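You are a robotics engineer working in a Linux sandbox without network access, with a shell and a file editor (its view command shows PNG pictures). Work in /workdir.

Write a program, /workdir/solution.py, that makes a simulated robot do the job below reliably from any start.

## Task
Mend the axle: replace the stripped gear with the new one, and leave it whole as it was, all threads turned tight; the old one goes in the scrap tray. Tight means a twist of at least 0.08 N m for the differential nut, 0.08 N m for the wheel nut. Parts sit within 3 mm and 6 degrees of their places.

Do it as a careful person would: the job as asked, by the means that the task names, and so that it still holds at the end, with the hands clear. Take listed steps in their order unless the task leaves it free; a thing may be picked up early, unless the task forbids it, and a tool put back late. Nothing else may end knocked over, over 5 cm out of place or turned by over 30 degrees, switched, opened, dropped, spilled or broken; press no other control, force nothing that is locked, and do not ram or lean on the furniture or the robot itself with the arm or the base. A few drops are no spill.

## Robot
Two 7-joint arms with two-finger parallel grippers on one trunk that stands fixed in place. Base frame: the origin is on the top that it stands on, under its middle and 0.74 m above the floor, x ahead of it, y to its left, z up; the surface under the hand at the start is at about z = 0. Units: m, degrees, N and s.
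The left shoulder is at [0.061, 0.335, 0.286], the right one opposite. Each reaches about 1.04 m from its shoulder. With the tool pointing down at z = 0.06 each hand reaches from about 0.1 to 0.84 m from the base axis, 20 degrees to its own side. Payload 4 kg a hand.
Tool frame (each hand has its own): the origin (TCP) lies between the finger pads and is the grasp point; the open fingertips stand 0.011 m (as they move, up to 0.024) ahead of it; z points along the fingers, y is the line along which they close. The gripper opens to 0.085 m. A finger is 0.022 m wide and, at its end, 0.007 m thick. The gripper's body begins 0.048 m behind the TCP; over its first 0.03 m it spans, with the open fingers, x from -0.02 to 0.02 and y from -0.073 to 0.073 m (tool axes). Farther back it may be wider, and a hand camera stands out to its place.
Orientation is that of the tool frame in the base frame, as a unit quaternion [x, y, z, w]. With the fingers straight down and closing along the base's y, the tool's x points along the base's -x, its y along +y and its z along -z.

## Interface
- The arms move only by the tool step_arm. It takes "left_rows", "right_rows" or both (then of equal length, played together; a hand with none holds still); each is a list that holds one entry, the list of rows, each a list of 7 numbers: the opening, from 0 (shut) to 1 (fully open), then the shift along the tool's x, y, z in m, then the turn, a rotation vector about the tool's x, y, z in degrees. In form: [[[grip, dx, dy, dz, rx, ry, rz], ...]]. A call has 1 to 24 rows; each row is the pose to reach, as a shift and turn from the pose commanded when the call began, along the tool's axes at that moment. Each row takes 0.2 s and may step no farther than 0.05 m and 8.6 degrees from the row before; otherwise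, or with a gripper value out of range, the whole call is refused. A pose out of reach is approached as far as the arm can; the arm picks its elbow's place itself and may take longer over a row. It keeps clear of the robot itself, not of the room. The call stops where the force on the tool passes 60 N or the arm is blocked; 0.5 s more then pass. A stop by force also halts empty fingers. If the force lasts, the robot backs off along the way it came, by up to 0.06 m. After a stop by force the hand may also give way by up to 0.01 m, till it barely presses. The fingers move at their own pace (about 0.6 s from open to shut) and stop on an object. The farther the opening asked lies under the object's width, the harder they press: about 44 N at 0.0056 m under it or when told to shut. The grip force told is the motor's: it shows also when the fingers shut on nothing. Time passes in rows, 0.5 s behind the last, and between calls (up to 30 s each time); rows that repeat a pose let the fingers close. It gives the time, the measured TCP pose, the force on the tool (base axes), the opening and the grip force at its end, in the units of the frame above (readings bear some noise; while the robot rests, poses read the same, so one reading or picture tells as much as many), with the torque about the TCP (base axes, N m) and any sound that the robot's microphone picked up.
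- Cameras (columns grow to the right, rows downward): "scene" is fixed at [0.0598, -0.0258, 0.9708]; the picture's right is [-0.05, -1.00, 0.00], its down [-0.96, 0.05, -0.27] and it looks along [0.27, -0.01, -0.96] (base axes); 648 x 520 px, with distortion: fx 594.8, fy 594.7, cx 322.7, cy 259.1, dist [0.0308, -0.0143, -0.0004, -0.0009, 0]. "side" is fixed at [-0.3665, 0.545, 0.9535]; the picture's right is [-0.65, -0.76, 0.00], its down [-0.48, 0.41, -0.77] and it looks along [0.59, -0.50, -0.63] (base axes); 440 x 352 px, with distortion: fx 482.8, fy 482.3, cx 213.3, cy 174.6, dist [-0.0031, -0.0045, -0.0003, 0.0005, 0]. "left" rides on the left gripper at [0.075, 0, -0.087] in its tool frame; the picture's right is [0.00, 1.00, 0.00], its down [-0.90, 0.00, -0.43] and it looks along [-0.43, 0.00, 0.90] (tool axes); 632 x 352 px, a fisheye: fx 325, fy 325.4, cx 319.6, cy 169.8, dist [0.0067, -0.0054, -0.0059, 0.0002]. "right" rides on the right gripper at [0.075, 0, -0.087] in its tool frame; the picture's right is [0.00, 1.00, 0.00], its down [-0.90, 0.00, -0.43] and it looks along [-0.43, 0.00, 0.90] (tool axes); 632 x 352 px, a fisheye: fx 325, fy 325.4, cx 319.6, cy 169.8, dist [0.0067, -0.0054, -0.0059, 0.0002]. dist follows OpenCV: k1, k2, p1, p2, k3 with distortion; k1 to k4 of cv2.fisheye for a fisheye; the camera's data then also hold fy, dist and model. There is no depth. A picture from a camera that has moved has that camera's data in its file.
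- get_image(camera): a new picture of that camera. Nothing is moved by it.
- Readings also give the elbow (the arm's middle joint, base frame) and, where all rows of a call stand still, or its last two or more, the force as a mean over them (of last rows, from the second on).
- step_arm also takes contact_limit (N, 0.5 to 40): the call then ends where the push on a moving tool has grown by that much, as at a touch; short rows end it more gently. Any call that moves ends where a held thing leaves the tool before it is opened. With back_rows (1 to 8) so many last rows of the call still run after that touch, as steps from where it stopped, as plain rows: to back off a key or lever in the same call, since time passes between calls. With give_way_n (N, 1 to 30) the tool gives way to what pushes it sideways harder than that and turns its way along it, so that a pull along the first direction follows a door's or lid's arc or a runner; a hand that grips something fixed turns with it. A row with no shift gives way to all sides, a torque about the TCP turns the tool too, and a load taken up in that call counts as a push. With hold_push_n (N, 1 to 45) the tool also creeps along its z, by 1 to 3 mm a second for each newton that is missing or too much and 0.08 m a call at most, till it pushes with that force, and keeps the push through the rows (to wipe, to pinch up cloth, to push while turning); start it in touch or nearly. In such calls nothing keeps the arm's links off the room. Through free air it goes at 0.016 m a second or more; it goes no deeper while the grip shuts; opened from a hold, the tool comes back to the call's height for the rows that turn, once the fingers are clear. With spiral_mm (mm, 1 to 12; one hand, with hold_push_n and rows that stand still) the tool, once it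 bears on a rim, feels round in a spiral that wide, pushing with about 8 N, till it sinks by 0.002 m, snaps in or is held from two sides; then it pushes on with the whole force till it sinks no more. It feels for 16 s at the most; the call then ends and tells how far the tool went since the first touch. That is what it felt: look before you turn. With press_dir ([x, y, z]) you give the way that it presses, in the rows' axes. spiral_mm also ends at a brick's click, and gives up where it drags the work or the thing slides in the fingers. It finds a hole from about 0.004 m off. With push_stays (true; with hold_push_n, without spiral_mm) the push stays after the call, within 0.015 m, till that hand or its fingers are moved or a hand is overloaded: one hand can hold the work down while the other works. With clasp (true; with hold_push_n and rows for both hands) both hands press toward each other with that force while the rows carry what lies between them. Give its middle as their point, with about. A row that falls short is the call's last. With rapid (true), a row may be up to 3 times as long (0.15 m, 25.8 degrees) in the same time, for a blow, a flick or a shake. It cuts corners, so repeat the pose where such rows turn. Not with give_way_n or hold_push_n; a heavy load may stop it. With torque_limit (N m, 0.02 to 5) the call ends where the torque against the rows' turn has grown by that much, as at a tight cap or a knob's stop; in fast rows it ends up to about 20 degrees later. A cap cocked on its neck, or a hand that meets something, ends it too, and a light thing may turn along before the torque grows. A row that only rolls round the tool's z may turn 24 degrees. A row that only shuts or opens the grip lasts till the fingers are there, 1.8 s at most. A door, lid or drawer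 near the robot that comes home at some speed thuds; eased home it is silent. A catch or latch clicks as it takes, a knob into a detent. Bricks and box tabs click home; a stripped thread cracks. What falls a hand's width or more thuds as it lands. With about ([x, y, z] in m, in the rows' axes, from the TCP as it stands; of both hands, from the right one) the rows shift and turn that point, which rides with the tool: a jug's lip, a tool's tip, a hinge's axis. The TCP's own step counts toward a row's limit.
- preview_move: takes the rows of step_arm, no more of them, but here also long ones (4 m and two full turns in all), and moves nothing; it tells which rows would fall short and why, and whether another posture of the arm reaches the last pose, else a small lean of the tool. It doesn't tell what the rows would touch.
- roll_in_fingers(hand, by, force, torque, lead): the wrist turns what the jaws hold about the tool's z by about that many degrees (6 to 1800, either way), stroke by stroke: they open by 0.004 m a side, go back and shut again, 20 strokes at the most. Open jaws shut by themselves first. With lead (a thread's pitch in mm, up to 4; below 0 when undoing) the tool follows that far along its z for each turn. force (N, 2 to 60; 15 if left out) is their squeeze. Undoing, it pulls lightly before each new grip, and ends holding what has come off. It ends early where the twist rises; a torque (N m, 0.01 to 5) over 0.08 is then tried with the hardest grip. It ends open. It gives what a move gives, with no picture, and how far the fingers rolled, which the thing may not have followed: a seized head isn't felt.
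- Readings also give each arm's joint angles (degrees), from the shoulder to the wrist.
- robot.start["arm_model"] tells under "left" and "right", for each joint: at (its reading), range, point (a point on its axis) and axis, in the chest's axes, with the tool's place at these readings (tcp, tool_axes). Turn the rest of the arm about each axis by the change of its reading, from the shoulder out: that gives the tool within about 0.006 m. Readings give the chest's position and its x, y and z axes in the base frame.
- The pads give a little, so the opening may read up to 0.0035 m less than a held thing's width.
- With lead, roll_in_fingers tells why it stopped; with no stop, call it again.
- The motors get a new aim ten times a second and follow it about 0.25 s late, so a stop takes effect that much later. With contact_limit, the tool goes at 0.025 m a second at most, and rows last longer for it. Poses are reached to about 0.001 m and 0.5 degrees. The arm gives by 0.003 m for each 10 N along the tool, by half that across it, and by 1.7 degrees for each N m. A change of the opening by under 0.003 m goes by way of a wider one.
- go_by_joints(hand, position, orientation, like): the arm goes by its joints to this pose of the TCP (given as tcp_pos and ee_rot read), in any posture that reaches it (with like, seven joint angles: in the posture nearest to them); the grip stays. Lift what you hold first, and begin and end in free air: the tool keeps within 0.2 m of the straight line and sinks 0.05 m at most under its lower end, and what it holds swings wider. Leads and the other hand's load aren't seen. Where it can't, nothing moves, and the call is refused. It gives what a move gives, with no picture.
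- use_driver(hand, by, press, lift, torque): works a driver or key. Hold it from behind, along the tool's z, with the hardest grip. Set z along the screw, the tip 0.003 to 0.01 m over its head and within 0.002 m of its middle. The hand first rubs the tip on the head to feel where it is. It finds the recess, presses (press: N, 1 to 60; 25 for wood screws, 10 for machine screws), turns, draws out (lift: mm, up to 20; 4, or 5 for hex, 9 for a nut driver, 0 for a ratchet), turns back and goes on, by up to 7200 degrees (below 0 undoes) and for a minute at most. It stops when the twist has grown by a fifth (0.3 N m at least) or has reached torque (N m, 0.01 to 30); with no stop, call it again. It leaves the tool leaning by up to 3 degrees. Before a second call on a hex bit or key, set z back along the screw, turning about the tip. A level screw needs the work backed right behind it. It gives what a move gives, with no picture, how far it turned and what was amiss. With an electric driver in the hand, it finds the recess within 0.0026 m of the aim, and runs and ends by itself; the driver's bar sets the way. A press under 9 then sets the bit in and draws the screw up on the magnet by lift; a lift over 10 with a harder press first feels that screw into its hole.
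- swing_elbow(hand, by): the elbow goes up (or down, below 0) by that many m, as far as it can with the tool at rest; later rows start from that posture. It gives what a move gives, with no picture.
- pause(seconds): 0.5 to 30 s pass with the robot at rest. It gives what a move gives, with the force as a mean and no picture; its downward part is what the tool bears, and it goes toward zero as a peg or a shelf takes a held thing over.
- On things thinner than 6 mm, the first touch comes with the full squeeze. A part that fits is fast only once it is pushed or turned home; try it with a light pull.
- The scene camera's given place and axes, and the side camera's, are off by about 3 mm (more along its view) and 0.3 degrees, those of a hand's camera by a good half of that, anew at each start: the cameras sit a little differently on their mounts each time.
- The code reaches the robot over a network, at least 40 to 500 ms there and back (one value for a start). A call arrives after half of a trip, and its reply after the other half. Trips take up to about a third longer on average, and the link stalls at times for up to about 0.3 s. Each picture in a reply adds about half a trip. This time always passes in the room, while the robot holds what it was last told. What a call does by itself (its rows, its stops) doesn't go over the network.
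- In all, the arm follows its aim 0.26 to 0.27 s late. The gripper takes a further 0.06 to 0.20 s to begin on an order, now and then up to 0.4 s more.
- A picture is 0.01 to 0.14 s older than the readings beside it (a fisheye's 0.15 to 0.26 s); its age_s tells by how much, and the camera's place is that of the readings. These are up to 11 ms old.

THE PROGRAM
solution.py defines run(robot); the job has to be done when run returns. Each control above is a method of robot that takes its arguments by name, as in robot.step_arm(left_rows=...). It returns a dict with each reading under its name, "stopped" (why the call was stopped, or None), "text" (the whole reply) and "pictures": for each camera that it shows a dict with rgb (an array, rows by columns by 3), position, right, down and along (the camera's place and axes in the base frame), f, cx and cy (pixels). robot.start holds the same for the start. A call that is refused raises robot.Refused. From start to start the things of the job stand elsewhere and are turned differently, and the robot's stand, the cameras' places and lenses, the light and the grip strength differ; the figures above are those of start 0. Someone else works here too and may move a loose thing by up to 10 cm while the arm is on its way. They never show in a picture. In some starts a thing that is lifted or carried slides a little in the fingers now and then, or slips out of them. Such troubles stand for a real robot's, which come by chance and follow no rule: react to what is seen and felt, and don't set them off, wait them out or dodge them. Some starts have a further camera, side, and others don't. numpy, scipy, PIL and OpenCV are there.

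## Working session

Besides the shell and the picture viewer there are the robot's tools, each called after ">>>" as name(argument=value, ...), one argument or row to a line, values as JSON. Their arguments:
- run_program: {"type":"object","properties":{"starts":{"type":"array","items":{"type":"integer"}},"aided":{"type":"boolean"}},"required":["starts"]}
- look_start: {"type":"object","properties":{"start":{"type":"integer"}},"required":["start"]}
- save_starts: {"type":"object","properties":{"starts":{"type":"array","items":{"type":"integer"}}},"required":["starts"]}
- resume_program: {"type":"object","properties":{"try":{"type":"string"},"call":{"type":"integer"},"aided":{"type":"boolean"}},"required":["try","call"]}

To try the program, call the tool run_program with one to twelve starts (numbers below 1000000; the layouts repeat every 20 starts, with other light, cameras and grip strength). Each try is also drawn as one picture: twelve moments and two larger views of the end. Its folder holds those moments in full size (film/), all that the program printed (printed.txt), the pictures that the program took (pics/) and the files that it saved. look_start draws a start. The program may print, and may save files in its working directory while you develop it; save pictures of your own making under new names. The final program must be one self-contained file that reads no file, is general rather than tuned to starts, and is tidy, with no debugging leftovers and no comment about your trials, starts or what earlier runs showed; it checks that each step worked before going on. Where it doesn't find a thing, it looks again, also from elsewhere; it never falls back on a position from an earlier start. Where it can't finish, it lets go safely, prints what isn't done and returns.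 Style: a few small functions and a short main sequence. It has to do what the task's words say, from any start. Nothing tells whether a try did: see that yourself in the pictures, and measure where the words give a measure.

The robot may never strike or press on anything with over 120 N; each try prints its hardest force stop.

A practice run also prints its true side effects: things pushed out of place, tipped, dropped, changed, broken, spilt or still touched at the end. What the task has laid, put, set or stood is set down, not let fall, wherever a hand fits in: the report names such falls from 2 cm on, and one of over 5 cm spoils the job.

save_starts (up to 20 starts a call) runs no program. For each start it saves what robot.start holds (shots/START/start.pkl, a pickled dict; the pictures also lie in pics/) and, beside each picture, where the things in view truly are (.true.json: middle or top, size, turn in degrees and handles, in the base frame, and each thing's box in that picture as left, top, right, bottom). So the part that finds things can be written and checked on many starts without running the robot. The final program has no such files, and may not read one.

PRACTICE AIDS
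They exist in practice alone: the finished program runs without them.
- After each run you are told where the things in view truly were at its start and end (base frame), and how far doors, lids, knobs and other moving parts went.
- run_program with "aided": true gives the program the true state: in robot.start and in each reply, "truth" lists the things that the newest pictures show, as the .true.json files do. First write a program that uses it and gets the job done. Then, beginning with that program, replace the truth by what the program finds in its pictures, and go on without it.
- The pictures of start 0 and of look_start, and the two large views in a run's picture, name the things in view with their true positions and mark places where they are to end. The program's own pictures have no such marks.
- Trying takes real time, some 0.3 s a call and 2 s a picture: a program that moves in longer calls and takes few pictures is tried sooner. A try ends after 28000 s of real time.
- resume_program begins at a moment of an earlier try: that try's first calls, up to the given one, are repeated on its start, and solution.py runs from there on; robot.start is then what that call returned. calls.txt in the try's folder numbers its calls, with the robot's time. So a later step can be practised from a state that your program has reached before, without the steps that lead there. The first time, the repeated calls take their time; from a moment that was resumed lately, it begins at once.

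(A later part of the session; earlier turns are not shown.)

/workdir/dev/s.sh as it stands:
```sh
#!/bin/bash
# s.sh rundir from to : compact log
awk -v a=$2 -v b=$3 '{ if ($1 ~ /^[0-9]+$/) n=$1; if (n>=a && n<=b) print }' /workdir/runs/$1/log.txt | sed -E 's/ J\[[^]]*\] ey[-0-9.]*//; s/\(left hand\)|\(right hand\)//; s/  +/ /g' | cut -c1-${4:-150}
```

```bash
cd /workdir; cat runs/026_start10/printed.txt | tail -40; dev/s.sh 026_start10 130 290 170 | grep -n -B12 -A12 '!!' | head -120
```

```text
The axle is mended.
126-226 t524 fetch/pick_up/look PIC left hub
127- fit hub [373.3 199.2 2. ] by [ 0. -0.6 0. ] edge 0.46 colour 0.99
128-227 t526 fetch/pick_up/grip/reach/go L [374.1 197.4 45.3] yaw180 tl[ 0.2 -0.3] F[0.3, 0.6, -0.3] Mz-0.03 g39.2/0 
129-228 t528 fetch/pick_up/grip/reach/go L [374.3 199. 44.5] yaw180 tl[ 0.2 -0.3] F[-0.4, -0.7, -0.3] Mz0.01 g39.2/0 
130-229 t529 fetch/pick_up/grip/reach/go L [372.7 199.5 44.4] yaw180 tl[ 0.2 -0.3] F[0.4, 0.1, 1.2] Mz-0.03 g39.2/0 
131-230 t530 fetch/pick_up/grip/go L [373.8 200.7 31.3] yaw180 tl[ 0.1 -0.3] F[0.0, -0.6, -0.6] Mz-0.01 g39.2/0 
132-231 t531 fetch/pick_up/grip/reach/go L [374. 200.6 31.5] yaw180 tl[ 0.2 -0.3] F[-0.4, 0.4, -0.6] Mz0.01 g39.2/0 
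133-232 t532 fetch/pick_up/grip/reach/go L [372.8 200.2 31.7] yaw180 tl[ 0.1 -0.3] F[0.3, 0.3, -0.9] Mz0.0 g39.2/0 
134-233 t534 fetch/pick_up/grip/reach/go L [373. 200.3 31.8] yaw180 tl[ 0.2 -0.3] F[-0.2, -0.5, 0.0] Mz0.02 g39.2/0 
135-234 t535 fetch/pick_up/grip/reach/go L [373.6 199.5 31.6] yaw180 tl[ 0.1 -0.3] F[0.3, 0.6, 0.6] Mz-0.01 g39.2/0 
136-235 t536 fetch/pick_up/grip/set_gap L [373.6 199.5 31.6] yaw180 tl[ 0.1 -0.3] F[0.2, -0.9, 0.0] Mz0.01 g13.1/0 
137-236 t537 fetch/pick_up/grip/set_gap L [373.5 199.5 31.6] yaw180 tl[ 0.1 -0.3] F[-0.6, 0.1, 0.3] Mz-0.01 g40.4/0 
138: !! grip missed hub
139: !! fetch missed hub
140-237 t539 fetch/travel/rise/go L [372.3 197.5 168.8] yaw180 tl[ 0.2 -0.1] F[0.2, -0.6, -0.1] Mz0.0 g40.4/0 
141-238 t540 fetch/travel/go L [374.2 198.5 168.8] yaw180 tl[ 0.2 -0.1] F[0.2, 0.6, 0.6] Mz0.0 g40.4/0 
142-239 t540 fetch/look PIC left hub
143- T differential hub [0.429, 0.176, 0.01] yaw -91.0 tilt 0 [0.002, 0.018]
144- fit hub [429.4 175.8 2. ] by [-1.4 -1.4 0. ] edge 0.36 colour 1.00
145: !! fetch missed hub
146-240 t543 fetch/travel/go L [427.7 174.6 167. ] yaw180 tl[0. 0.1] F[0.4, 0.1, -0.1] Mz0.02 g40.4/0 
147-241 t543 fetch/look PIC left hub
148- fit hub [429.1 176.4 2. ] by [-3.2 0.7 0. ] edge 0.45 colour 1.00
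149-242 t546 fetch/pick_up/travel/go L [429.2 176.4 168.1] yaw90 tl[-0. 0.2] F[-0.2, 0.7, -0.2] Mz0.01 g40.4/0 
150-243 t547 fetch/pick_up/travel/go L [429.1 177. 167.4] yaw90 tl[-0. 0.2] F[0.1, -0.9, -0.1] Mz0.01 g40.4/0 
151-244 t549 fetch/pick_up/go L [429.8 177. 68.9] yaw90 tl[-0. 0.2] F[-1.1, 0.1, 0.4] Mz-0.02 g40.4/0 
152-245 t549 fetch/pick_up/look PIC left hub
153- fit hub [429.4 176.1 2. ] by [ 0.3 -0.4 0. ] edge 0.44 colour 0.99
154-246 t551 fetch/pick_up/grip/reach/go L [429.7 177.1 44. ] yaw90 tl[-0. 0.2] F[0.5, -0.6, -0.1] Mz0.0 g40.4/0 
155-247 t552 fetch/pick_up/grip/reach/go L [428.6 176.6 43.8] yaw90 tl[-0. 0.2] F[0.3, 0.2, 0.8] Mz0.0 g40.4/0 
156-248 t553 fetch/pick_up/grip/reach/go L [429.8 176.3 45.4] yaw90 tl[0.1 0.2] F[-0.8, 0.6, 0.0] Mz0.01 g40.4/0 
157-249 t554 fetch/pick_up/grip/go L [429.9 175.8 33.1] yaw90 tl[-0. 0.2] F[0.1, -0.1, -0.2] Mz-0.02 g40.4/0 
```

View /workdir/runs/026_start10/film.png

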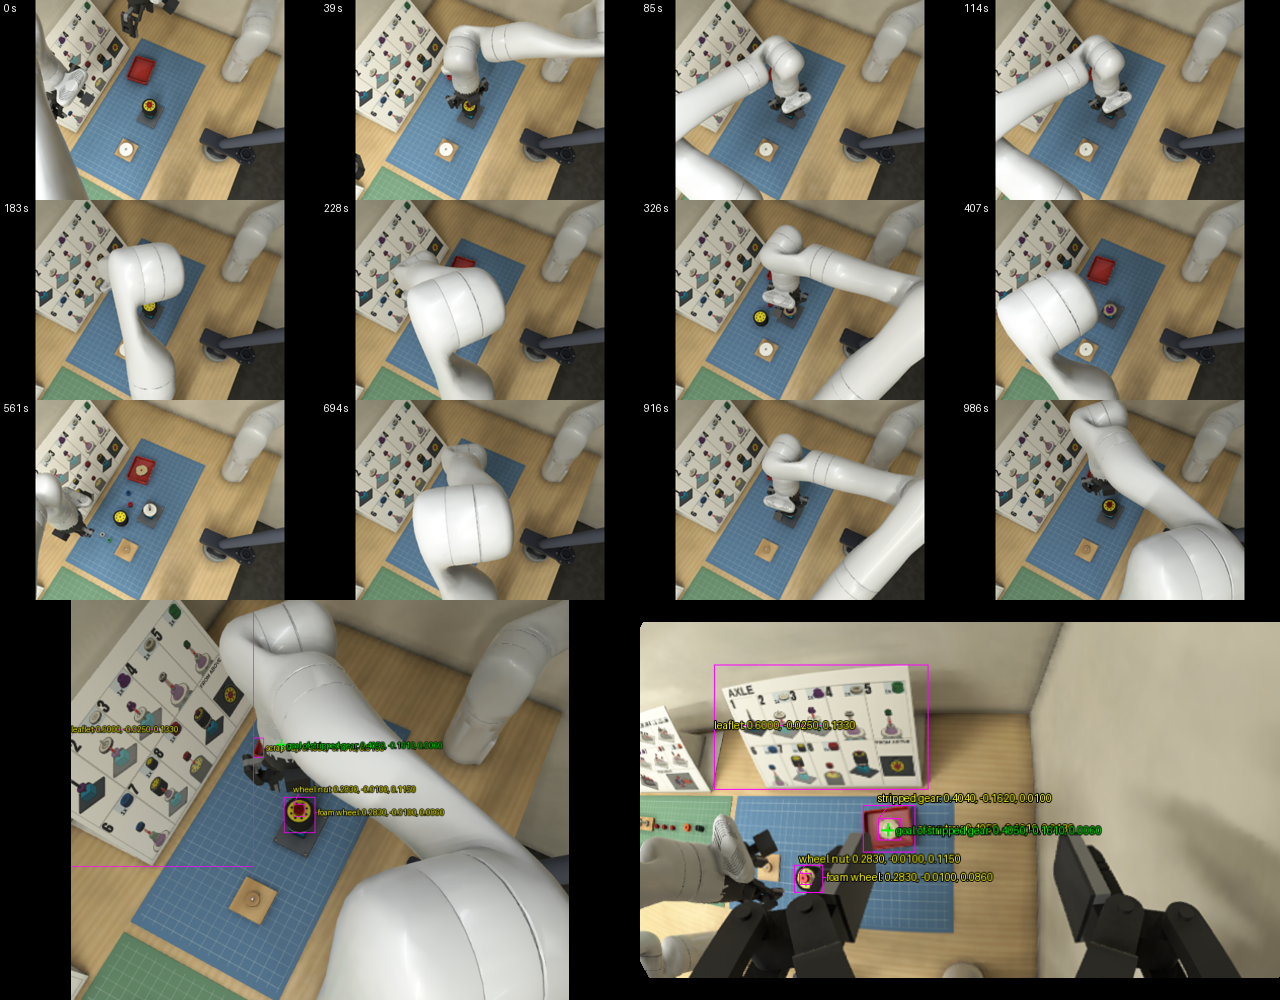

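```bash
cd /workdir; for s in 15 7; do echo "=== $s"; awk '/==== put_on wheel nut/{f=1} f' runs/026_start$s/log.txt | sed -E 's/ J\[[^]]*\] ey[-0-9.]*//; s/\(left hand\)|\(right hand\)//; s/  +/ /g' | cut -c1-220 | tail -62; done
```

```text
=== 15
==== put_on wheel nut
405 t796 fetch/travel/go L [275.6 40.5 167.3] yaw-180 tl[-0.1 0.1] F[-0.7, 0.3, 0.0] Mz0.0 g38.0/0 
406 t796 fetch/look PIC left wheel nut
 fit wheel nut [274.4 40.4 2. ] by [-1.3 0.4 0. ] edge 0.58 colour 0.98
407 t798 fetch/pick_up/travel/go L [274.6 39.8 167.2] yaw-180 tl[-0.1 0.1] F[0.1, -0.5, -0.7] Mz-0.01 g38.0/0 
408 t799 fetch/pick_up/go L [271.5 40.9 63.5] yaw-180 tl[-0.1 0.1] F[0.1, -1.1, 0.3] Mz0.01 g38.0/0 
409 t799 fetch/pick_up/look PIC left wheel nut
 fit wheel nut [274.1 40.1 2. ] by [-0.3 -0.3 0. ] edge 0.53 colour 0.87
410 t801 fetch/pick_up/grip/reach/go L [274. 40.7 40.4] yaw-180 tl[-0.1 0.2] F[-0.4, 0.3, -0.3] Mz0.03 g38.0/0 
411 t803 fetch/pick_up/grip/go L [274.1 39.6 28.8] yaw-180 tl[-0.1 0.2] F[-0.1, -0.8, -0.3] Mz-0.01 g38.0/0 
412 t804 fetch/pick_up/grip/reach/go L [274. 39.1 30.1] yaw-180 tl[-0.1 0.1] F[-0.2, -1.1, -0.2] Mz0.02 g38.0/0 
413 t805 fetch/pick_up/grip/reach/go L [273.7 40.1 28.2] yaw-180 tl[-0.1 0.1] F[-0.3, -0.2, 0.7] Mz0.0 g38.0/0 
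414 t806 fetch/pick_up/grip/set_gap L [273.6 40. 28.2] yaw-180 tl[-0.1 0.1] F[-0.1, 0.1, 0.0] Mz0.03 g19.5/27 
415 t808 fetch/pick_up/rise/go L [273.8 39. 48.7] yaw-180 tl[-0.1 0.1] F[0.3, -0.2, -0.4] Mz0.01 g19.5/27 
416 t810 put_on/travel/rise/go L [273.1 39.7 168.5] yaw-180 tl[-0.1 0.1] F[0.1, -0.3, 1.3] Mz0.0 g19.5/27 
417 t812 put_on/travel/go L [273.2 40. 167.6] yaw-91 tl[-0.2 0.2] F[0.2, 0.9, -0.2] Mz0.05 g19.5/27 
418 t814 put_on/travel/go L [182.3 40.1 166. ] yaw-91 tl[0.2 0.1] F[-0.6, -0.5, 1.0] Mz-0.03 g19.5/27 
419 t814 put_on/held_offset/look PIC left wheel nut
 T wheel nut [0.183, 0.04, 0.146] yaw -81.0 tilt 0 [0.14, 0.152]
 fit wheel nut [182.3 39.7 139.1] by [-0. -0.9 -0. ] edge 0.38 colour 0.87
420 t816 put_on/slide_down/reach/go L [185. 40.2 151. ] yaw-91 tl[0.2 0.1] F[0.2, 0.3, -0.7] Mz-0.03 g19.5/27 
421 t817 put_on/slide_down/reach/go L [183.9 40.9 151.1] yaw-91 tl[0.2 0.1] F[0.6, 0.6, -0.8] Mz-0.01 g19.5/27 
422 t818 put_on/slide_down/go L [183.3 40.6 141.4] yaw-91 tl[ 0.2 -0. ] F[-2.3, -0.9, -0.5] Mz0.03 g19.5/26 row 5 : TOUCH 
423 t828 put_on/screw_down/turn L [182.9 40.3 138.9] yaw-44 tl[-0.3 -0.1] F[-5.6, -0.4, 2.8] Mz0.01 g19.5/27 
424 t829 put_on/screw_down/rise/go L [182.9 40.3 138.9] yaw-44 tl[-0.4 -0.1] F[-4.7, -1.8, -3.3] Mz0.01 g19.5/26 
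425 t835 put_on/screw_down/regrip L [183.1 40.3 140. ] yaw-91 tl[ 0.3 -0. ] F[0.4, 0.4, 0.2] Mz0.01 g37.4/0 
426 t840 put_on/screw_down/turn L [183.1 40.2 139.7] yaw-44 tl[-0. -0.4] F[-4.9, 2.0, 1.8] Mz-0.01 g19.7/15 
427 t846 put_on/screw_down/regrip L [184.2 41.2 138.2] yaw-91 tl[ 0.1 -0.2] F[0.1, -0.1, -1.1] Mz0.01 g37.5/0 
428 t852 put_on/screw_down/turn L [182.7 40.5 138.3] yaw-44 tl[-0.1 -0.3] F[-5.2, 0.4, 1.5] Mz0.0 g19.8/15 
429 t858 put_on/screw_down/regrip L [183.3 40.4 138.4] yaw-91 tl[ 0.2 -0. ] F[-0.3, 0.3, 0.3] Mz0.02 g37.4/0 
430 t863 put_on/screw_down/turn L [183.7 39.6 138.6] yaw-44 tl[ 0. -0.5] F[-4.4, -2.6, -0.1] Mz0.0 g19.5/16 
431 t868 put_on/screw_down/regrip L [183.8 40.4 136.2] yaw-91 tl[ 0.1 -0.1] F[-0.2, -0.6, -0.1] Mz0.0 g37.6/0 
432 t874 put_on/screw_down/turn L [183. 40.4 137.1] yaw-44 tl[-0.2 -0.2] F[-4.3, -1.9, -0.7] Mz-0.01 g19.0/16 
433 t880 put_on/screw_down/regrip L [184.4 40.1 137.2] yaw-91 tl[0. 0.2] F[-0.3, 0.4, 1.1] Mz0.03 g37.6/0 
434 t885 put_on/screw_down/turn L [183. 40.5 136.9] yaw-44 tl[-0.1 -0.5] F[-5.3, -0.8, -0.4] Mz0.01 g19.4/15 
435 t891 put_on/screw_down/regrip L [184.9 41.6 136.5] yaw-91 tl[0.2 0.1] F[-0.8, 0.8, 0.6] Mz-0.01 g38.0/0 
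436 t895 put_on/screw_down/turn L [182.5 39.6 137.3] yaw50 tl[-0.1 -0.6] F[-5.7, -1.1, -0.7] Mz0.01 g19.2/16 
437 t900 put_on/screw_down/regrip L [184.3 40.8 135.4] yaw-91 tl[ 0.2 -0. ] F[-0.2, -0.4, 0.2] Mz-0.03 g38.3/0 
438 t904 put_on/screw_down/turn L [184. 40.4 135.1] yaw-171 tl[ 0.2 -0.1] F[-0.1, 0.4, 0.8] Mz-0.03 g19.8/15 row 16 : the torque grew by the amount asked 
439 t906 put_on/screw_down/tighten/regrip L [183.2 39.5 135.6] yaw-178 tl[ 0.2 -0.1] F[-1.1, 0.9, 0.8] Mz0.01 g38.0/0 
440 t909 put_on/screw_down/tighten/turn L [183.3 40.2 135.4] yaw174 tl[ 0.2 -0.4] F[-0.2, 0.3, -0.8] Mz-0.07 g19.7/27 row 5 : the torque grew by the amount asked 
441 t910 put_on/screw_down/tighten L [183.3 40.2 135.4] yaw171 tl[ 0.2 -0.4] F[0.5, -0.1, 0.1] Mz0.08 g19.7/27 
442 t912 put_on/screw_down/tighten L [183.2 40.1 135.4] yaw167 tl[ 0.2 -0.3] F[0.4, -0.2, -0.3] Mz0.07 g19.7/27 
443 t914 put_on/screw_down/tighten L [183.4 40. 135.4] yaw163 tl[ 0.2 -0. ] F[0.0, -1.2, -4.3] Mz0.0 g19.7/27 
444 t915 put_on/screw_down/tighten L [183.7 39.9 135.5] yaw159 tl[ 0.2 -0.2] F[-0.2, -1.6, -0.6] Mz0.1 g19.7/27 
445 t917 put_on/screw_down/tighten L [183.7 39.9 135.5] yaw155 tl[ 0.1 -0.1] F[-2.2, -1.6, -0.3] Mz0.08 g19.7/27 
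446 t918 put_on/screw_down/tighten L [183.7 39.9 135.5] yaw151 tl[ 0.2 -0.3] F[-0.6, -2.2, -0.6] Mz0.11 g19.7/27 
447 t920 put_on/screw_down/tighten L [183.2 40.1 135.5] yaw147 tl[ 0.2 -0.4] F[0.8, -1.9, -0.2] Mz0.06 g19.7/27 
448 t921 put_on/screw_down/tighten L [182.8 40.4 135.5] yaw143 tl[ 0.5 -0.4] F[1.0, -3.0, 0.0] Mz0.1 g19.7/27 
449 t922 put_on/screw_down/tighten L [182.2 40.6 135.9] yaw139 tl[ 0.1 -0.1] F[-1.0, -0.1, -0.3] Mz0.06 g19.7/27 
450 t924 put_on/screw_down/tighten L [182.6 40.3 135.9] yaw135 tl[-0. -0.1] F[-3.2, -1.6, -0.2] Mz0.07 g19.7/26 
451 t925 put_on/screw_down/tighten L [182.7 40.2 136. ] yaw131 tl[ 0. -0.3] F[0.2, -0.2, 0.3] Mz0.1 g19.7/26 
452 t926 put_on/screw_down/tighten L [183.1 40. 136.1] yaw127 tl[0. 0.] F[-2.5, 1.4, -0.6] Mz0.13 g19.7/27 
453 t929 put_on/let_go/set_gap L [183.5 39.6 135.8] yaw127 tl[ 0.4 -0.3] F[0.7, -0.6, 0.7] Mz0.04 g37.3/0 
454 t930 put_on/look_at_shaft/travel/rise/go L [183.1 39.5 168.2] yaw127 tl[ 0.4 -0.3] F[-0.2, -1.5, -0.6] Mz-0.02 g37.3/0 
455 t931 put_on/look_at_shaft/travel/go L [185.3 39.8 167.8] yaw127 tl[0. 0.] F[-0.3, -0.1, 0.2] Mz0.05 g37.3/0 
456 t931 put_on/look_at_shaft/look PIC left wheel nut
 T wheel nut [0.183, 0.04, 0.115] yaw -104.0 tilt 0 [0.109, 0.121]
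 fit wheel nut [183.7 40.5 108.9] by [ 0. 0. -3.4] edge 0.58 colour 0.99
457 t932 withdraw/set_gap L [185.1 39.9 167.9] yaw127 tl[0. 0.] F[0.3, 1.0, -0.1] Mz0.03 g52.5/0 
458 t934 withdraw/rise/go L [182.3 41.5 259.4] yaw127 tl[ 0.1 -0.1] F[-0.4, 0.5, 0.0] Mz0.0 g52.5/0 
wall 1346
=== 7
==== put_on wheel nut
351 t674 fetch/travel/go L [322.8 40.3 168.6] yaw180 tl[-0.2 -0.2] F[-0.7, -0.1, 0.6] Mz0.0 g38.1/0 
352 t674 fetch/look PIC left wheel nut
 fit wheel nut [323.9 39.4 2. ] by [-1.1 -0.2 0. ] edge 0.55 colour 0.98
353 t675 fetch/pick_up/travel/go L [323.7 40.1 168.8] yaw180 tl[-0.2 -0.2] F[0.1, 0.7, -1.1] Mz-0.02 g38.1/0 
354 t676 fetch/pick_up/go L [324.2 37.7 63.4] yaw-180 tl[0.2 0. ] F[0.6, 1.1, 0.4] Mz0.03 g38.1/0 
355 t676 fetch/pick_up/look PIC left wheel nut
 fit wheel nut [322.7 39.5 2. ] by [-1.2 0.1 0. ] edge 0.51 colour 0.88
356 t678 fetch/pick_up/grip/reach/go L [323.4 39.1 40.7] yaw-180 tl[ 0.2 -0.1] F[-0.4, -0.1, -1.4] Mz0.0 g38.1/0 
357 t679 fetch/pick_up/grip/go L [322.3 39.2 28.4] yaw-180 tl[ 0.1 -0.1] F[0.6, 0.1, -1.5] Mz0.02 g38.1/0 
358 t680 fetch/pick_up/grip/reach/go L [322.5 39. 28.7] yaw-180 tl[ 0.2 -0.1] F[0.0, -0.5, 0.4] Mz0.01 g38.1/0 
359 t681 fetch/pick_up/grip/set_gap L [322.4 39. 28.6] yaw-180 tl[ 0.2 -0.1] F[0.1, -0.2, 0.8] Mz0.03 g19.7/25 
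360 t682 fetch/pick_up/rise/go L [322.9 39.2 48.9] yaw-180 tl[ 0.2 -0.1] F[0.0, 0.8, 0.9] Mz0.05 g19.7/24 
361 t684 put_on/travel/rise/go L [322. 39.6 169.1] yaw-180 tl[ 0.2 -0.1] F[0.5, 1.3, 0.5] Mz0.01 g19.7/25 
362 t686 put_on/travel/go L [323.4 39.3 167.6] yaw-84 tl[ 0.2 -0.1] F[0.2, -1.2, -0.5] Mz-0.02 g19.7/24 
363 t688 put_on/travel/go L [233. 39.8 168.2] yaw-84 tl[-0.1 -0.1] F[-0.3, -0.5, 0.2] Mz-0.01 g19.7/25 
364 t688 put_on/held_offset/look PIC left wheel nut
 T wheel nut [0.233, 0.04, 0.149] yaw -74.0 tilt 1 [0.142, 0.155]
 fit wheel nut [233.1 38.4 141.3] by [ 0.2 -1.6 0. ] edge 0.44 colour 0.87
365 t689 put_on/slide_down/reach/go L [233.2 40.9 151.3] yaw-84 tl[-0.2 -0. ] F[0.0, 0.2, -0.6] Mz-0.01 g19.3/25 
366 t691 put_on/slide_down/go L [233.5 40.6 141.1] yaw-84 tl[-0.1 -0.1] F[-0.1, -2.5, -0.5] Mz0.02 g19.3/25 row 5 : TOUCH 
367 t700 put_on/screw_down/turn L [233.1 40.1 138.2] yaw-36 tl[-0.4 -0.2] F[-2.3, -2.4, 2.3] Mz0.01 g19.5/25 
368 t701 put_on/screw_down/rise/go L [233.1 40.1 138.2] yaw-36 tl[-0.4 -0.2] F[-1.4, -5.1, -7.3] Mz-0.01 g19.5/25 
369 t707 put_on/screw_down/regrip L [232.7 40.9 139.2] yaw-84 tl[-0.3 0.1] F[0.3, 0.5, 0.8] Mz0.0 g37.6/0 
370 t712 put_on/screw_down/turn L [232.8 40.3 139.2] yaw-36 tl[-0.3 -0.1] F[-3.4, 1.8, 0.3] Mz0.0 g19.4/10 
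371 t718 put_on/screw_down/regrip L [232.8 40.4 138.7] yaw-84 tl[-0.2 0.1] F[-0.4, 0.9, 0.7] Mz0.03 g38.0/0 
372 t723 put_on/screw_down/turn L [233. 40.1 138.7] yaw-36 tl[ 0. -0.3] F[-3.2, 1.5, 0.9] Mz0.05 g19.4/9 
373 t728 put_on/screw_down/regrip L [233.5 40.2 137.7] yaw-84 tl[0. 0.] F[0.0, -0.1, 0.5] Mz0.02 g38.0/0 
374 t733 put_on/screw_down/turn L [233.3 39.9 138.3] yaw-36 tl[-0.3 -0.1] F[-3.5, 1.3, 0.1] Mz-0.03 g19.6/10 
375 t739 put_on/screw_down/regrip L [232.9 40.2 137.2] yaw-84 tl[-0.1 0.1] F[0.4, 0.6, -0.4] Mz0.01 g38.0/0 
376 t744 put_on/screw_down/turn L [233.2 40. 138. ] yaw-36 tl[-0.3 -0.3] F[-2.6, 0.8, 1.8] Mz-0.02 g19.6/9 
377 t750 put_on/screw_down/regrip L [232.9 40.7 136.4] yaw-84 tl[-0.2 -0. ] F[-0.8, 0.0, 0.5] Mz-0.03 g38.0/0 
378 t754 put_on/screw_down/turn L [233.8 39.5 137.8] yaw-36 tl[-0.3 -0. ] F[-4.0, 1.0, 1.0] Mz0.01 g19.5/10 
379 t760 put_on/screw_down/regrip L [233.5 39.6 136.3] yaw-84 tl[-0. 0.2] F[0.0, -1.2, -1.2] Mz0.04 g37.8/0 
380 t764 put_on/screw_down/turn L [233.5 40.6 137.1] yaw58 tl[-0.3 -0. ] F[-3.1, 0.7, 1.2] Mz0.03 g19.3/10 
381 t768 put_on/screw_down/regrip L [232.9 40.1 136. ] yaw-84 tl[-0.3 -0.2] F[-0.1, -0.5, -0.2] Mz-0.02 g38.1/0 
382 t773 put_on/screw_down/turn L [233.6 40.2 135.9] yaw-171 tl[-0.1 0.1] F[-0.4, -0.8, -0.1] Mz-0.06 g19.3/9 row 17 : the torque grew by the amount asked 
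383 t775 put_on/screw_down/tighten/regrip L [232.7 40.3 135. ] yaw-170 tl[-0. 0.1] F[0.2, 0.2, 0.6] Mz0.0 g37.6/0 
384 t779 put_on/screw_down/tighten/turn L [232.6 40.1 136.1] yaw174 tl[-0.1 0.2] F[-1.1, 0.9, 0.7] Mz-0.13 g19.7/25 row 8 : the torque grew by the amount asked 
385 t780 put_on/screw_down/tighten L [232.6 40.1 136.1] yaw171 tl[-0.1 0.2] F[0.7, -0.9, 0.6] Mz0.07 g19.7/25 
386 t781 put_on/screw_down/tighten L [232.6 40. 136.1] yaw167 tl[0.1 0.5] F[0.8, 0.1, 0.0] Mz0.02 g19.7/25 
387 t782 put_on/screw_down/tighten L [233. 40.1 136. ] yaw163 tl[-0.1 0. ] F[0.6, -0.3, 0.6] Mz0.05 g19.7/25 
388 t783 put_on/screw_down/tighten L [232.6 40.2 136. ] yaw159 tl[-0.1 0. ] F[-0.1, 0.1, -0.1] Mz0.08 g19.7/25 
389 t784 put_on/screw_down/tighten L [232.4 40.2 135.9] yaw155 tl[0. 0.2] F[0.0, -0.8, 0.2] Mz0.04 g19.7/25 
390 t786 put_on/screw_down/tighten L [232.9 40.1 135.9] yaw151 tl[-0.2 0.2] F[-0.9, 0.4, -0.4] Mz0.0 g19.7/25 
391 t787 put_on/screw_down/tighten L [233. 40. 135.9] yaw147 tl[0.1 0.2] F[-0.4, 0.4, 0.2] Mz0.11 g19.2/25 
392 t788 put_on/screw_down/tighten L [232.8 40. 135.9] yaw143 tl[0.1 0.2] F[-0.5, 0.9, 0.3] Mz0.08 g19.6/25 
393 t789 put_on/screw_down/tighten L [232.9 40. 135.8] yaw139 tl[0.1 0.3] F[-0.4, 0.0, -0.7] Mz0.13 g19.6/25 
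394 t790 put_on/screw_down/tighten L [232.9 40. 135.8] yaw135 tl[-0. 0.3] F[0.1, -0.6, -0.6] Mz0.07 g19.6/25 
395 t792 put_on/screw_down/tighten L [232.9 39.9 135.7] yaw131 tl[0. 0.4] F[-0.3, -0.5, 0.0] Mz0.06 g19.6/25 
396 t793 put_on/screw_down/tighten L [232.8 40. 135.7] yaw127 tl[0.1 0.4] F[-0.5, 0.9, -0.3] Mz0.02 g19.6/25 
397 t794 put_on/let_go/set_gap L [232.9 40.1 135.7] yaw127 tl[-0.1 -0.1] F[-0.3, 0.1, 0.6] Mz0.0 g37.4/0 
398 t795 put_on/look_at_shaft/travel/rise/go L [232.9 41.4 168.9] yaw127 tl[-0.3 0.3] F[-0.9, 0.9, 0.1] Mz-0.06 g37.4/0 
399 t796 put_on/look_at_shaft/travel/go L [232.8 40.5 167.3] yaw127 tl[-0.3 0.3] F[0.7, -0.4, -0.2] Mz-0.01 g37.4/0 
400 t796 put_on/look_at_shaft/look PIC left wheel nut
 T wheel nut [0.233, 0.04, 0.115] yaw -90.0 tilt 0 [0.109, 0.121]
 fit wheel nut [233. 40.1 106.6] by [ 0. 0. -5.7] edge 0.50 colour 0.98
401 t797 withdraw/set_gap L [232.7 40.5 167.5] yaw127 tl[0.2 0.2] F[-0.3, 0.9, -0.5] Mz0.04 g52.7/0 
402 t798 withdraw/rise/go L [233. 41.2 260.2] yaw127 tl[ 0.3 -0. ] F[-0.1, 0.6, -0.3] Mz0.0 g52.7/0 
wall 1197
```

```bash
cd /workdir; cat dev/tight.py; ls runs; cat dev/x_lift.py dev/x_up.py; tail -5 runs/026_start7/calls.txt | cut -c1-300; ls shots | head -50; cat shots/7/*/*scene*.true.json 2>/dev/null | head -80
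```

```text
import sys, glob, pickle
for d in sys.argv[1:]:
    out = []; yaw = {}
    for f in sorted(glob.glob(d + '/p*.pkl')):
        p = pickle.load(open(f, 'rb'))
        for t in p['truth'] or []:
            if 'nut' in t['name']:
                if p['tag'] == 'held ' + t['name'] and 'screw' in p['who']: yaw[t['name']] = [t['yaw']]
                elif t['name'] in yaw: yaw[t['name']].append(t['yaw'])
    print(d, {k: (v[0], v[-1], (v[-1] - v[0] + 180) % 360 - 180) for k, v in yaw.items()})
002_start0
003_start0
004_start0
005_start0
006_start0
007_start0
008_start0
009_start0
010_start0
011_start15
011_start3
011_start5
011_start6
012_start3
013_start3
014_start3
015_start1
015_start2
015_start4
015_start9
016_start10
016_start11
016_start12
016_start13
016_start14
016_start15
016_start16
016_start17
016_start5
016_start6
016_start7
016_start8
017_start17
017_start7
018_start11
018_start14
018_start3
018_start5
019_start3
019_start9
020_start3
020_start9
022_start11
022_start13
022_start14
022_start23
022_start3
022_start5
023_start0
023_start12
023_start18
023_start19
023_start21
023_start23
023_start24
023_start26
023_start3
023_start36
023_start5
023_start9
024_start24
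025_start24
026_start1
026_start10
026_start15
026_start16
026_start19
026_start2
026_start23
026_start24
026_start4
026_start6
026_start7
026_start8

def _run(robot):
    bench = Bench(robot); _B[0] = bench
    h = bench.hand = bench.hands['left']; h.axle = np.array([0.283, 0.040]); h.load = WHEEL; h.aim_gap = WHEEL.squeeze
    for d in ([-0.0015, 0.0], [0, 0.002], [0.0025, 0], [-0.002, -0.002]):
        log('==== offset', d)
        h.go([*h.axle, 0.112], step=0.004, contact_limit=6)
        h.reach([*(h.axle + d), 0.112])
        h.offset = h.rot.inv().apply([-d[0], -d[1], 0])
        ok = lift_off(h)
        h.look()
        if not ok: break
        slide_down(h, WHEEL, h.axle)

def _run(robot):
    bench = Bench(robot); _B[0] = bench
    for side, h in bench.hands.items():
        h.go([min(h.pos[0], 0.33), *h.pos[1:]])
    for side, h in bench.hands.items():
        try:
            h.repose([0.30, SHOULDER[side][1], 0.62], down(180, 40))
        except Exception as e:
            log('fail', repr(e))
    robot.get_image(camera='scene')
    h = bench.hands['left']
    try:
        h.play(roll_rows(150, h.aim_gap))
        h.look()
        for k in range(3):
            r = Rot.from_euler('y', -20, degrees=True)
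            h.go(h.aim_pos + [-0.0, 0, 0.05], r * h.aim_rot)
            h.look()
    except Exception as e:
        log('fail', repr(e))
398 794.9 s step_arm
399 795.7 s step_arm
400 795.8 s get_image
401 797.0 s step_arm
402 798.4 s step_arm
0
1
10
11
12
13
14
15
16
17
18
19
2
20
21
22
23
24
25
26
27
28
29
3
30
31
32
33
34
35
36
37
38
39
4
5
6
7
8
9
{"time_s": 0.0, "things": [{"name": "new gear", "centre": [0.248, 0.205, 0.019], "size": [0.049, 0.049, 0.008], "yaw": -90.0, "tilt": 0, "foot_top_z": [0.015, 0.023], "box": [176, 282, 207, 313]}, {"name": "foam wheel", "centre": [0.233, 0.04, 0.086], "size": [0.054, 0.054, 0.044], "yaw": -90.0, "tilt": 0, "foot_top_z": [0.064, 0.108], "box": [268, 246, 304, 286]}, {"name": "wheel nut", "centre": [0.233, 0.04, 0.115], "size": [0.02, 0.02, 0.012], "yaw": -90.0, "tilt": 0, "foot_top_z": [0.109, 0.121], "box": [279, 255, 292, 269]}, {"name": "stripped gear", "centre": [0.233, 0.04, 0.056], "size": [0.049, 0.049, 0.008], "yaw": -90.0, "tilt": 0, "foot_top_z": [0.052, 0.06]}, {"name": "scrap tray", "top": [0.227, -0.165, 0.006], "size": [0.1, 0.08], "yaw": 108.0}, {"name": "leaflet", "centre": [0.538, 0.072, 0.133], "size": [0.42, 0.193, 0.265], "yaw": -90.0, "tilt": 0, "foot_top_z": [0.0, 0.265], "box": [87, -4, 348, 202]}, {"name": "scrap tray", "centre": [0.227, -0.165, 0.013], "size": [0.11, 0.09, 0.022], "yaw": -72.0, "tilt": 0, "foot_top_z": [0.002, 0.024], "box": [365, 203, 447, 280]}]}
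```

```bash
cd /workdir; for d in runs/00[5-9]* runs/010* runs/012* runs/013* runs/014* runs/017*; do echo "== $d: $(wc -l < $d/calls.txt) calls; $(ls $d | grep -v pkl | tr '\n' ' ')"; done; for d in 012_start3 013_start3 014_start3; do echo "=== $d"; tail -30 runs/$d/solution.py; tail -50 runs/$d/log.txt | sed -E 's/ J\[[^]]*\] ey[-0-9.]*//; s/\(left hand\)|\(right hand\)//; s/  +/ /g' | cut -c1-200; done
```

```text
== runs/005_start0: 96 calls; a0.png a1.png a2.png a3.png a4.png a5.png a6.png a7.png calls.txt film film.png log.txt pics printed.txt solution.py 
== runs/006_start0: 239 calls; a0.png a1.png a2.png a3.png a4.png bbearing0.png bbearing1.png bbearing2.png bhub0.png bhub1.png bhub2.png bspring0.png bspring1.png bspring2.png bstripped0.png bstripped1.png bstripped2.png c0.png c1.png c2.png c3.png c4.png c5.png c6.png c7.png calls.txt film film.png log.txt pics printed.txt solution.py 
== runs/007_start0: 352 calls; bear0.png bear1.png bear2.png bear3.png bhub0.png bhub1.png bhub2.png bhub3.png bing0.png bing1.png bing2.png bing3.png calls.txt film film.png log.txt pics printed.txt solution.py 
== runs/008_start0: 414 calls; bdif1.png calls.txt cdif0.png cdif1.png cdif2.png cdif3.png cdif4.png cdif5.png cdif6.png cdif7.png cdife.png cdiff.png film film.png log.txt pics printed.txt solution.py 
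== runs/009_start0: 523 calls; bwhe1.png calls.txt cwhe0.png cwhe1.png cwhe2.png cwhe3.png cwhe4.png cwhe5.png cwhe6.png cwhe7.png cwhe8.png cwhee.png cwhef.png film film.png log.txt pics printed.txt solution.py w0.png w1.png w2.png 
== runs/010_start0: 506 calls; calls.txt film film.png log.txt pics printed.txt solution.py w01.png w02.png w03.png w04.png w05.png w06.png w07.png w08.png w09.png w10.png w11.png w12.png w13.png w14.png w15.png w16.png w17.png w18.png w19.png w20.png w21.png w22.png w23.png w24.png w25.png w26.png w27.png w28.png w29.png w30.png 
== runs/012_start3: 3 calls; calls.txt film film.png log.txt pics printed.txt solution.py 
== runs/013_start3: 20 calls; calls.txt film film.png log.txt pics printed.txt solution.py 
== runs/014_start3: 347 calls; calls.txt film film.png log.txt pics printed.txt solution.py 
== runs/017_start17: 282 calls; calls.txt film film.png log.txt pics printed.txt solution.py 
== runs/017_start7: 278 calls; calls.txt film film.png log.txt pics printed.txt solution.py 
=== 012_start3
                who.append(fr.f_code.co_name); fr = fr.f_back
            who = '/'.join(w for w in reversed(who) if w not in ('play', 'call', '<listcomp>', '<genexpr>', '<lambda>'))
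            try:
                r = f(**kw)
            except s.Refused as e:
                log('   REFUSED', who, name, e); raise
            s.n += name != 'preview_move'
            if name == 'preview_move':
                log('   preview', who, r['text'][:300]); return r
            if name == 'get_image':
                cam = kw['camera']; s.truth = r.get('truth')
                _pk.dump({'pic': r['pictures'][cam], 'truth': s.truth, 'who': who, 'cam': cam, 'tag': _TAG[0], 'r': {k: v for k, v in s.last.items() if k not in ('pictures', 'truth', 'arm_model')}}, open(f'p{s.n:03d}.pkl', 'wb'))
                log(f'{s.n:3d} t{s.last["clock"]:.0f} {who} PIC {cam} {_TAG[0]}')
                return r
            s.last = r
            k = kw.get('hand') or ('left' if 'left_rows' in kw else 'right' if 'right_rows' in kw else 'left')
            R = Rot.from_quat(r[k + '_ee_rot']); x = R.apply([-1, 0, 0]); a = R.apply([0, 0, 1])
            ex = [l for l in r['text'].split('\n') if l and not l.startswith(('left_', 'right_', 'left joints', 'right joints', 'chest', 'clock', 'stopped in'))]
            st = (r['stopped'] or '').replace('stopped in ', '').replace('the commanded pose', 'cmd')
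            st = st.replace("the force on the tool changed by as much as was asked; cmd now lies on the row's line, as far along as the tool got", 'TOUCH').replace('; cmd is now the measured one', '')
            log(f"{s.n:3d} t{r['clock']:.0f} {who} {k[0].upper()} {np.round(np.array(r[k + '_tcp_pos']) * 1e3, 1)} yaw{np.degrees(np.arctan2(x[1], x[0])):.0f} tl{np.round(np.degrees(a[:2]), 1)} F{r[k + '_force']} Mz{r[k + '_moment'][2]} g{r[k + '_finger_gap'] * 1e3:.1f}/{r[k + '_gripper_force']:.0f} J{[int(v) for v in r[k + '_joint angles']]} ey{r[k + '_elbow'][1]:.2f}", st, ex or '')
            return r
        return call

_TAG = ['']
_run = run
def run(robot):
    t = _time.time()
    _run(_Spy(robot))
    log('wall', round(_time.time() - t), 'began', round(t) % 100000)
 1 t8 survey/repose R [ 300. -320.2 420.2] yaw180 tl[-0. -0.2] F[-0.2, -0.3, 0.3] Mz0.01 g85.1/0 
 2 t14 survey/repose L [279.7 79.7 299.5] yaw180 tl[14.8 -0.1] F[0.7, -0.3, -0.1] Mz0.01 g85.1/0 
 3 t14 survey/look/picture PIC left survey
 T new gear [0.148, 0.205, 0.019] yaw -90.0 tilt 0 [0.015, 0.023]
 T foam wheel [0.133, 0.04, 0.086] yaw -90.0 tilt 0 [0.064, 0.108]
 T wheel nut [0.133, 0.04, 0.115] yaw -90.0 tilt 0 [0.109, 0.121]
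 T stripped gear [0.133, 0.04, 0.056] yaw -90.0 tilt 0 [0.052, 0.06]
=== 013_start3
                who.append(fr.f_code.co_name); fr = fr.f_back
            who = '/'.join(w for w in reversed(who) if w not in ('play', 'call', '<listcomp>', '<genexpr>', '<lambda>'))
            try:
                r = f(**kw)
            except s.Refused as e:
                log('   REFUSED', who, name, e); raise
            s.n += name != 'preview_move'
            if name == 'preview_move':
                log('   preview', who, r['text'][:300]); return r
            if name == 'get_image':
                cam = kw['camera']; s.truth = r.get('truth')
                _pk.dump({'pic': r['pictures'][cam], 'truth': s.truth, 'who': who, 'cam': cam, 'tag': _TAG[0], 'r': {k: v for k, v in s.last.items() if k not in ('pictures', 'truth', 'arm_model')}}, open(f'p{s.n:03d}.pkl', 'wb'))
                log(f'{s.n:3d} t{s.last["clock"]:.0f} {who} PIC {cam} {_TAG[0]}')
                return r
            s.last = r
            k = kw.get('hand') or ('left' if 'left_rows' in kw else 'right' if 'right_rows' in kw else 'left')
            R = Rot.from_quat(r[k + '_ee_rot']); x = R.apply([-1, 0, 0]); a = R.apply([0, 0, 1])
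            ex = [l for l in r['text'].split('\n') if l and not l.startswith(('left_', 'right_', 'left joints', 'right joints', 'chest', 'clock', 'stopped in'))]
            st = (r['stopped'] or '').replace('stopped in ', '').replace('the commanded pose', 'cmd')
            st = st.replace("the force on the tool changed by as much as was asked; cmd now lies on the row's line, as far along as the tool got", 'TOUCH').replace('; cmd is now the measured one', '')
            log(f"{s.n:3d} t{r['clock']:.0f} {who} {k[0].upper()} {np.round(np.array(r[k + '_tcp_pos']) * 1e3, 1)} yaw{np.degrees(np.arctan2(x[1], x[0])):.0f} tl{np.round(np.degrees(a[:2]), 1)} F{r[k + '_force']} Mz{r[k + '_moment'][2]} g{r[k + '_finger_gap'] * 1e3:.1f}/{r[k + '_gripper_force']:.0f} J{[int(v) for v in r[k + '_joint angles']]} ey{r[k + '_elbow'][1]:.2f}", st, ex or '')
            return r
        return call

_TAG = ['']
_run = run
def run(robot):
    t = _time.time()
    _run(_Spy(robot))
    log('wall', round(_time.time() - t), 'began', round(t) % 100000)
 1 t8 survey/repose R [ 300.3 -319.7 420.1] yaw-180 tl[-0.1 -0.1] F[-0.2, -0.3, 0.3] Mz0.01 g85.1/0 
 2 t14 survey/repose L [279.7 79.7 299.5] yaw-180 tl[14.8 -0.1] F[0.7, -0.3, -0.1] Mz0.01 g85.1/0 
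 3 t14 survey/look/picture PIC left survey
 T new gear [0.148, 0.205, 0.019] yaw -90.0 tilt 0 [0.015, 0.023]
 T foam wheel [0.133, 0.04, 0.086] yaw -90.0 tilt 0 [0.064, 0.108]
 T wheel nut [0.133, 0.04, 0.115] yaw -90.0 tilt 0 [0.109, 0.121]
 T stripped gear [0.133, 0.04, 0.056] yaw -90.0 tilt 0 [0.052, 0.06]
 T scrap tray [0.167, -0.138, 0.013] yaw -121.0 tilt 0 [0.002, 0.024]
 4 t16 calibrate/go L [133.5 40.1 238.8] yaw-166 tl[0.2 0.3] F[0.0, 1.1, 0.1] Mz-0.01 g78.5/0 
 5 t16 calibrate/look/picture PIC left calib
 6 t18 calibrate/go L [134.2 40.5 163. ] yaw-166 tl[0. 0.] F[0.5, -0.2, 0.2] Mz-0.01 g78.5/0 
 7 t18 calibrate/look/picture PIC left calib
 8 t22 calibrate/go L [133.4 40.6 162.4] yaw14 tl[0.1 0.1] F[0.0, 0.2, -0.8] Mz-0.01 g78.5/0 
 9 t23 calibrate/go L [133.1 40.3 162.8] yaw14 tl[0.2 0.1] F[-0.2, -0.5, 0.4] Mz0.01 g78.5/0 
 10 t23 calibrate/look/picture PIC left calib
 11 t25 calibrate/go L [133.7 41. 238. ] yaw14 tl[-0.2 -0. ] F[0.0, -0.2, -0.7] Mz0.05 g78.5/0 
 12 t25 calibrate/look/picture PIC left calib
 13 t27 take_off/travel/go L [133.8 40.3 238.3] yaw-52 tl[-0.4 -0.2] F[0.5, -0.3, -0.1] Mz-0.04 g78.5/0 
 14 t28 take_off/travel/go L [133.4 39.7 169. ] yaw-52 tl[-0.1 0.1] F[0.9, 0.2, -0.4] Mz0.01 g38.5/0 
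 15 t28 take_off/look/picture PIC left axle wheel nut
 16 t30 take_off/grip/reach/go L [132.8 39.8 146.4] yaw-52 tl[-0.2 0.2] F[0.2, 0.4, -0.4] Mz0.03 g38.5/0 
 17 t31 take_off/grip/go L [133.1 40.2 135.7] yaw-52 tl[-0.1 0.1] F[0.6, -1.2, 0.2] Mz-0.01 g38.5/0 
 18 t32 take_off/grip/reach/go L [132.4 39.6 135.7] yaw-52 tl[-0.1 0.1] F[0.2, -0.1, -0.3] Mz-0.01 g38.5/0 
 19 t34 take_off/grip/set_gap L [133. 39.8 135.6] yaw-52 tl[-0.1 0.1] F[0.1, 0.4, 0.4] Mz-0.05 g19.5/40 
 20 t39 take_off/unscrew/turn L [133. 40.1 136.3] yaw-100 tl[0.1 0.1] F[4.2, 2.2, -10.0] Mz-0.05 g19.5/40 
 REFUSED take_off/unscrew/regrip step_arm row 2 steps farther than a row can; nothing moved
=== 014_start3
                who.append(fr.f_code.co_name); fr = fr.f_back
            who = '/'.join(w for w in reversed(who) if w not in ('play', 'call', '<listcomp>', '<genexpr>', '<lambda>'))
            try:
                r = f(**kw)
            except s.Refused as e:
                log('   REFUSED', who, name, e); raise
            s.n += name != 'preview_move'
            if name == 'preview_move':
                log('   preview', who, r['text'][:300]); return r
            if name == 'get_image':
                cam = kw['camera']; s.truth = r.get('truth')
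                _pk.dump({'pic': r['pictures'][cam], 'truth': s.truth, 'who': who, 'cam': cam, 'tag': _TAG[0], 'r': {k: v for k, v in s.last.items() if k not in ('pictures', 'truth', 'arm_model')}}, open(f'p{s.n:03d}.pkl', 'wb'))
                log(f'{s.n:3d} t{s.last["clock"]:.0f} {who} PIC {cam} {_TAG[0]}')
                return r
            s.last = r
            k = kw.get('hand') or ('left' if 'left_rows' in kw else 'right' if 'right_rows' in kw else 'left')
            R = Rot.from_quat(r[k + '_ee_rot']); x = R.apply([-1, 0, 0]); a = R.apply([0, 0, 1])
            ex = [l for l in r['text'].split('\n') if l and not l.startswith(('left_', 'right_', 'left joints', 'right joints', 'chest', 'clock', 'stopped in'))]
            st = (r['stopped'] or '').replace('stopped in ', '').replace('the commanded pose', 'cmd')
            st = st.replace("the force on the tool changed by as much as was asked; cmd now lies on the row's line, as far along as the tool got", 'TOUCH').replace('; cmd is now the measured one', '')
            log(f"{s.n:3d} t{r['clock']:.0f} {who} {k[0].upper()} {np.round(np.array(r[k + '_tcp_pos']) * 1e3, 1)} yaw{np.degrees(np.arctan2(x[1], x[0])):.0f} tl{np.round(np.degrees(a[:2]), 1)} F{r[k + '_force']} Mz{r[k + '_moment'][2]} g{r[k + '_finger_gap'] * 1e3:.1f}/{r[k + '_gripper_force']:.0f} J{[int(v) for v in r[k + '_joint angles']]} ey{r[k + '_elbow'][1]:.2f}", st, ex or '')
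            return r
        return call

_TAG = ['']
_run = run
def run(robot):
    t = _time.time()
    _run(_Spy(robot))
    log('wall', round(_time.time() - t), 'began', round(t) % 100000)
309 t638 pick_up/grip/go L [228.3 40.1 29.2] yaw180 tl[0. 0.] F[-1.0, 0.0, 0.2] Mz0.0 g37.6/0 
310 t639 pick_up/grip/reach/go L [228.1 40.2 29.3] yaw180 tl[0. 0.] F[-0.6, 0.3, 0.2] Mz-0.01 g37.6/0 
311 t641 pick_up/grip/set_gap L [228.1 40.1 29.2] yaw180 tl[-0.1 0. ] F[0.5, 0.0, 0.0] Mz-0.01 g19.7/40 
312 t643 pick_up/go L [227.6 40.7 48.9] yaw180 tl[-0.1 0. ] F[0.2, -0.1, 0.2] Mz-0.03 g19.7/40 
313 t644 screw_on/over_shaft/travel/go L [227.5 39.9 168.1] yaw180 tl[-0.1 0. ] F[0.5, -0.9, 0.4] Mz0.0 g19.7/41 
314 t646 screw_on/over_shaft/travel/go L [227.8 40.4 168.3] yaw-100 tl[ 0.1 -0.2] F[0.2, -1.0, -0.3] Mz0.02 g19.7/40 
315 t648 screw_on/over_shaft/travel/go L [132.4 40.1 167.4] yaw-100 tl[-0. -0.2] F[0.0, 0.3, -0.2] Mz0.02 g19.7/40 
316 t648 screw_on/over_shaft/look/picture PIC left held wheel nut
 T wheel nut [0.132, 0.04, 0.146] yaw -54.0 tilt 0 [0.14, 0.152]
 HELD wheel nut [-0.2 -0.4 0.5] tilt 0
317 t650 screw_on/over_shaft/reach/go L [133.9 40.5 150.6] yaw-100 tl[-0. -0.2] F[-0.2, -0.2, 0.9] Mz0.02 g19.7/40 
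318 t650 screw_on/over_shaft/reach/go L [133.1 39.7 150.8] yaw-100 tl[ 0.1 -0.2] F[0.4, 0.5, 0.6] Mz0.0 g19.7/40 
319 t651 screw_on/over_shaft/reach/go L [133.2 39.7 151.7] yaw-100 tl[ 0.1 -0.2] F[0.6, 0.6, -0.4] Mz0.01 g19.7/40 
320 t653 screw_on/slide_down/go L [133. 40.3 140.5] yaw-100 tl[-0.2 -0.1] F[-0.3, 0.2, 1.4] Mz0.02 g19.7/40 row 5 : TOUCH 
321 t662 screw_on/turn L [133. 39.9 139.6] yaw-52 tl[0. 0.4] F[-3.3, 2.3, 3.4] Mz-0.02 g19.7/40 
322 t664 screw_on/go L [133. 39.8 139.6] yaw-52 tl[-0. 0.5] F[-1.6, 0.9, -8.7] Mz-0.02 g19.7/40 
323 t670 screw_on/regrip L [133.5 40.3 140. ] yaw-100 tl[-0. -0.2] F[0.6, -0.4, -0.7] Mz0.0 g37.4/0 
324 t675 screw_on/turn L [133. 40.1 139.9] yaw-52 tl[-0.1 0.3] F[-4.2, 3.8, -0.2] Mz-0.01 g19.8/19 
 done 624
325 t681 screw_on/regrip L [133.5 39.8 138.9] yaw-100 tl[0.3 0.2] F[0.3, 0.5, 1.3] Mz0.0 g37.5/0 
326 t687 screw_on/turn L [133.1 39.8 139.3] yaw-53 tl[-0.1 0.4] F[-3.9, 2.6, 1.2] Mz0.0 g19.5/15 
 done 936
327 t692 screw_on/regrip L [133.1 39.7 138.7] yaw-100 tl[0. 0.2] F[0.8, -0.3, -0.2] Mz0.02 g37.6/0 
328 t698 screw_on/turn L [133.4 39.6 139.1] yaw-52 tl[ 0.1 -0.1] F[-2.7, 2.4, 2.3] Mz-0.01 g19.3/15 
 done 1248
329 t703 screw_on/regrip L [132.9 39.7 137.6] yaw-100 tl[0.3 0.1] F[-0.4, -0.4, 0.4] Mz0.02 g37.5/0 
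330 t708 screw_on/turn L [133.2 39.8 138.1] yaw-53 tl[0.1 0.2] F[-1.6, 1.9, 1.4] Mz0.0 g19.2/16 
 done 1560
331 t714 screw_on/regrip L [133. 40. 137.1] yaw-100 tl[ 0.2 -0. ] F[0.9, -0.4, 0.0] Mz0.0 g37.9/0 
332 t719 screw_on/turn L [133. 39.9 136.5] yaw-52 tl[0.2 0.2] F[-1.7, 2.1, 1.2] Mz-0.07 g19.2/20 
 done 1872
333 t725 screw_on/regrip L [133.2 39.3 136.4] yaw-100 tl[0.4 0.3] F[-0.5, -0.1, 0.1] Mz-0.01 g37.5/0 
334 t729 screw_on/turn L [132.8 39.8 135.7] yaw41 tl[0.2 0.2] F[-2.0, -0.8, -1.0] Mz-0.04 g19.5/19 
 done 2090
335 t734 screw_on/regrip L [133.1 40.1 135.9] yaw-100 tl[0.2 0.1] F[-0.3, -1.0, -0.3] Mz0.02 g37.7/0 
336 t737 screw_on/turn L [132.8 40. 135.8] yaw-168 tl[0.2 0.1] F[-0.5, 0.4, 0.3] Mz-0.01 g19.6/19 row 14 : the torque grew by the amount asked 
 done 2158
337 t739 screw_on/tighten L [132.8 40. 135.8] yaw-172 tl[ 0.4 -0.1] F[-0.6, 0.1, 1.1] Mz0.12 g19.6/40 
338 t740 screw_on/tighten L [132.8 40. 135.8] yaw-176 tl[ 0.3 -0.1] F[-0.8, 0.1, 0.2] Mz0.07 g19.6/40 
339 t742 screw_on/tighten L [132.8 40. 135.8] yaw-180 tl[ 0.3 -0.1] F[0.4, -0.7, -0.1] Mz0.1 g19.6/40 
340 t743 screw_on/tighten L [132.8 40.1 135.8] yaw177 tl[ 0.3 -0.2] F[-0.3, 0.8, 0.5] Mz0.14 g19.6/40 
341 t745 screw_on/tighten L [133.1 39.9 135.7] yaw173 tl[0.2 0.2] F[0.3, -0.2, 0.4] Mz0.18 g19.6/40 
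342 t746 screw_on/tighten L [133.1 39.9 135.7] yaw173 tl[0.2 0.2] F[-0.6, 0.3, 0.2] Mz0.15 g19.6/40 
343 t747 screw_on/set_gap L [133. 39.9 135.7] yaw172 tl[0.2 0.2] F[0.7, -0.3, -0.1] Mz0.01 g37.7/0 
344 t748 screw_on/go L [133. 40.2 168.2] yaw172 tl[0.2 0.1] F[0.1, 0.9, -0.7] Mz-0.02 g37.7/0 
345 t748 screw_on/look/picture PIC left on wheel nut
 T wheel nut [0.133, 0.04, 0.115] yaw -55.0 tilt 0 [0.109, 0.121]
346 t752 go L [280.6 80.1 299.8] yaw180 tl[14.8 0.2] F[0.2, 0.7, 1.3] Mz0.0 g37.7/0 
347 t752 look/picture PIC left end
wall 1014 began 74826
```

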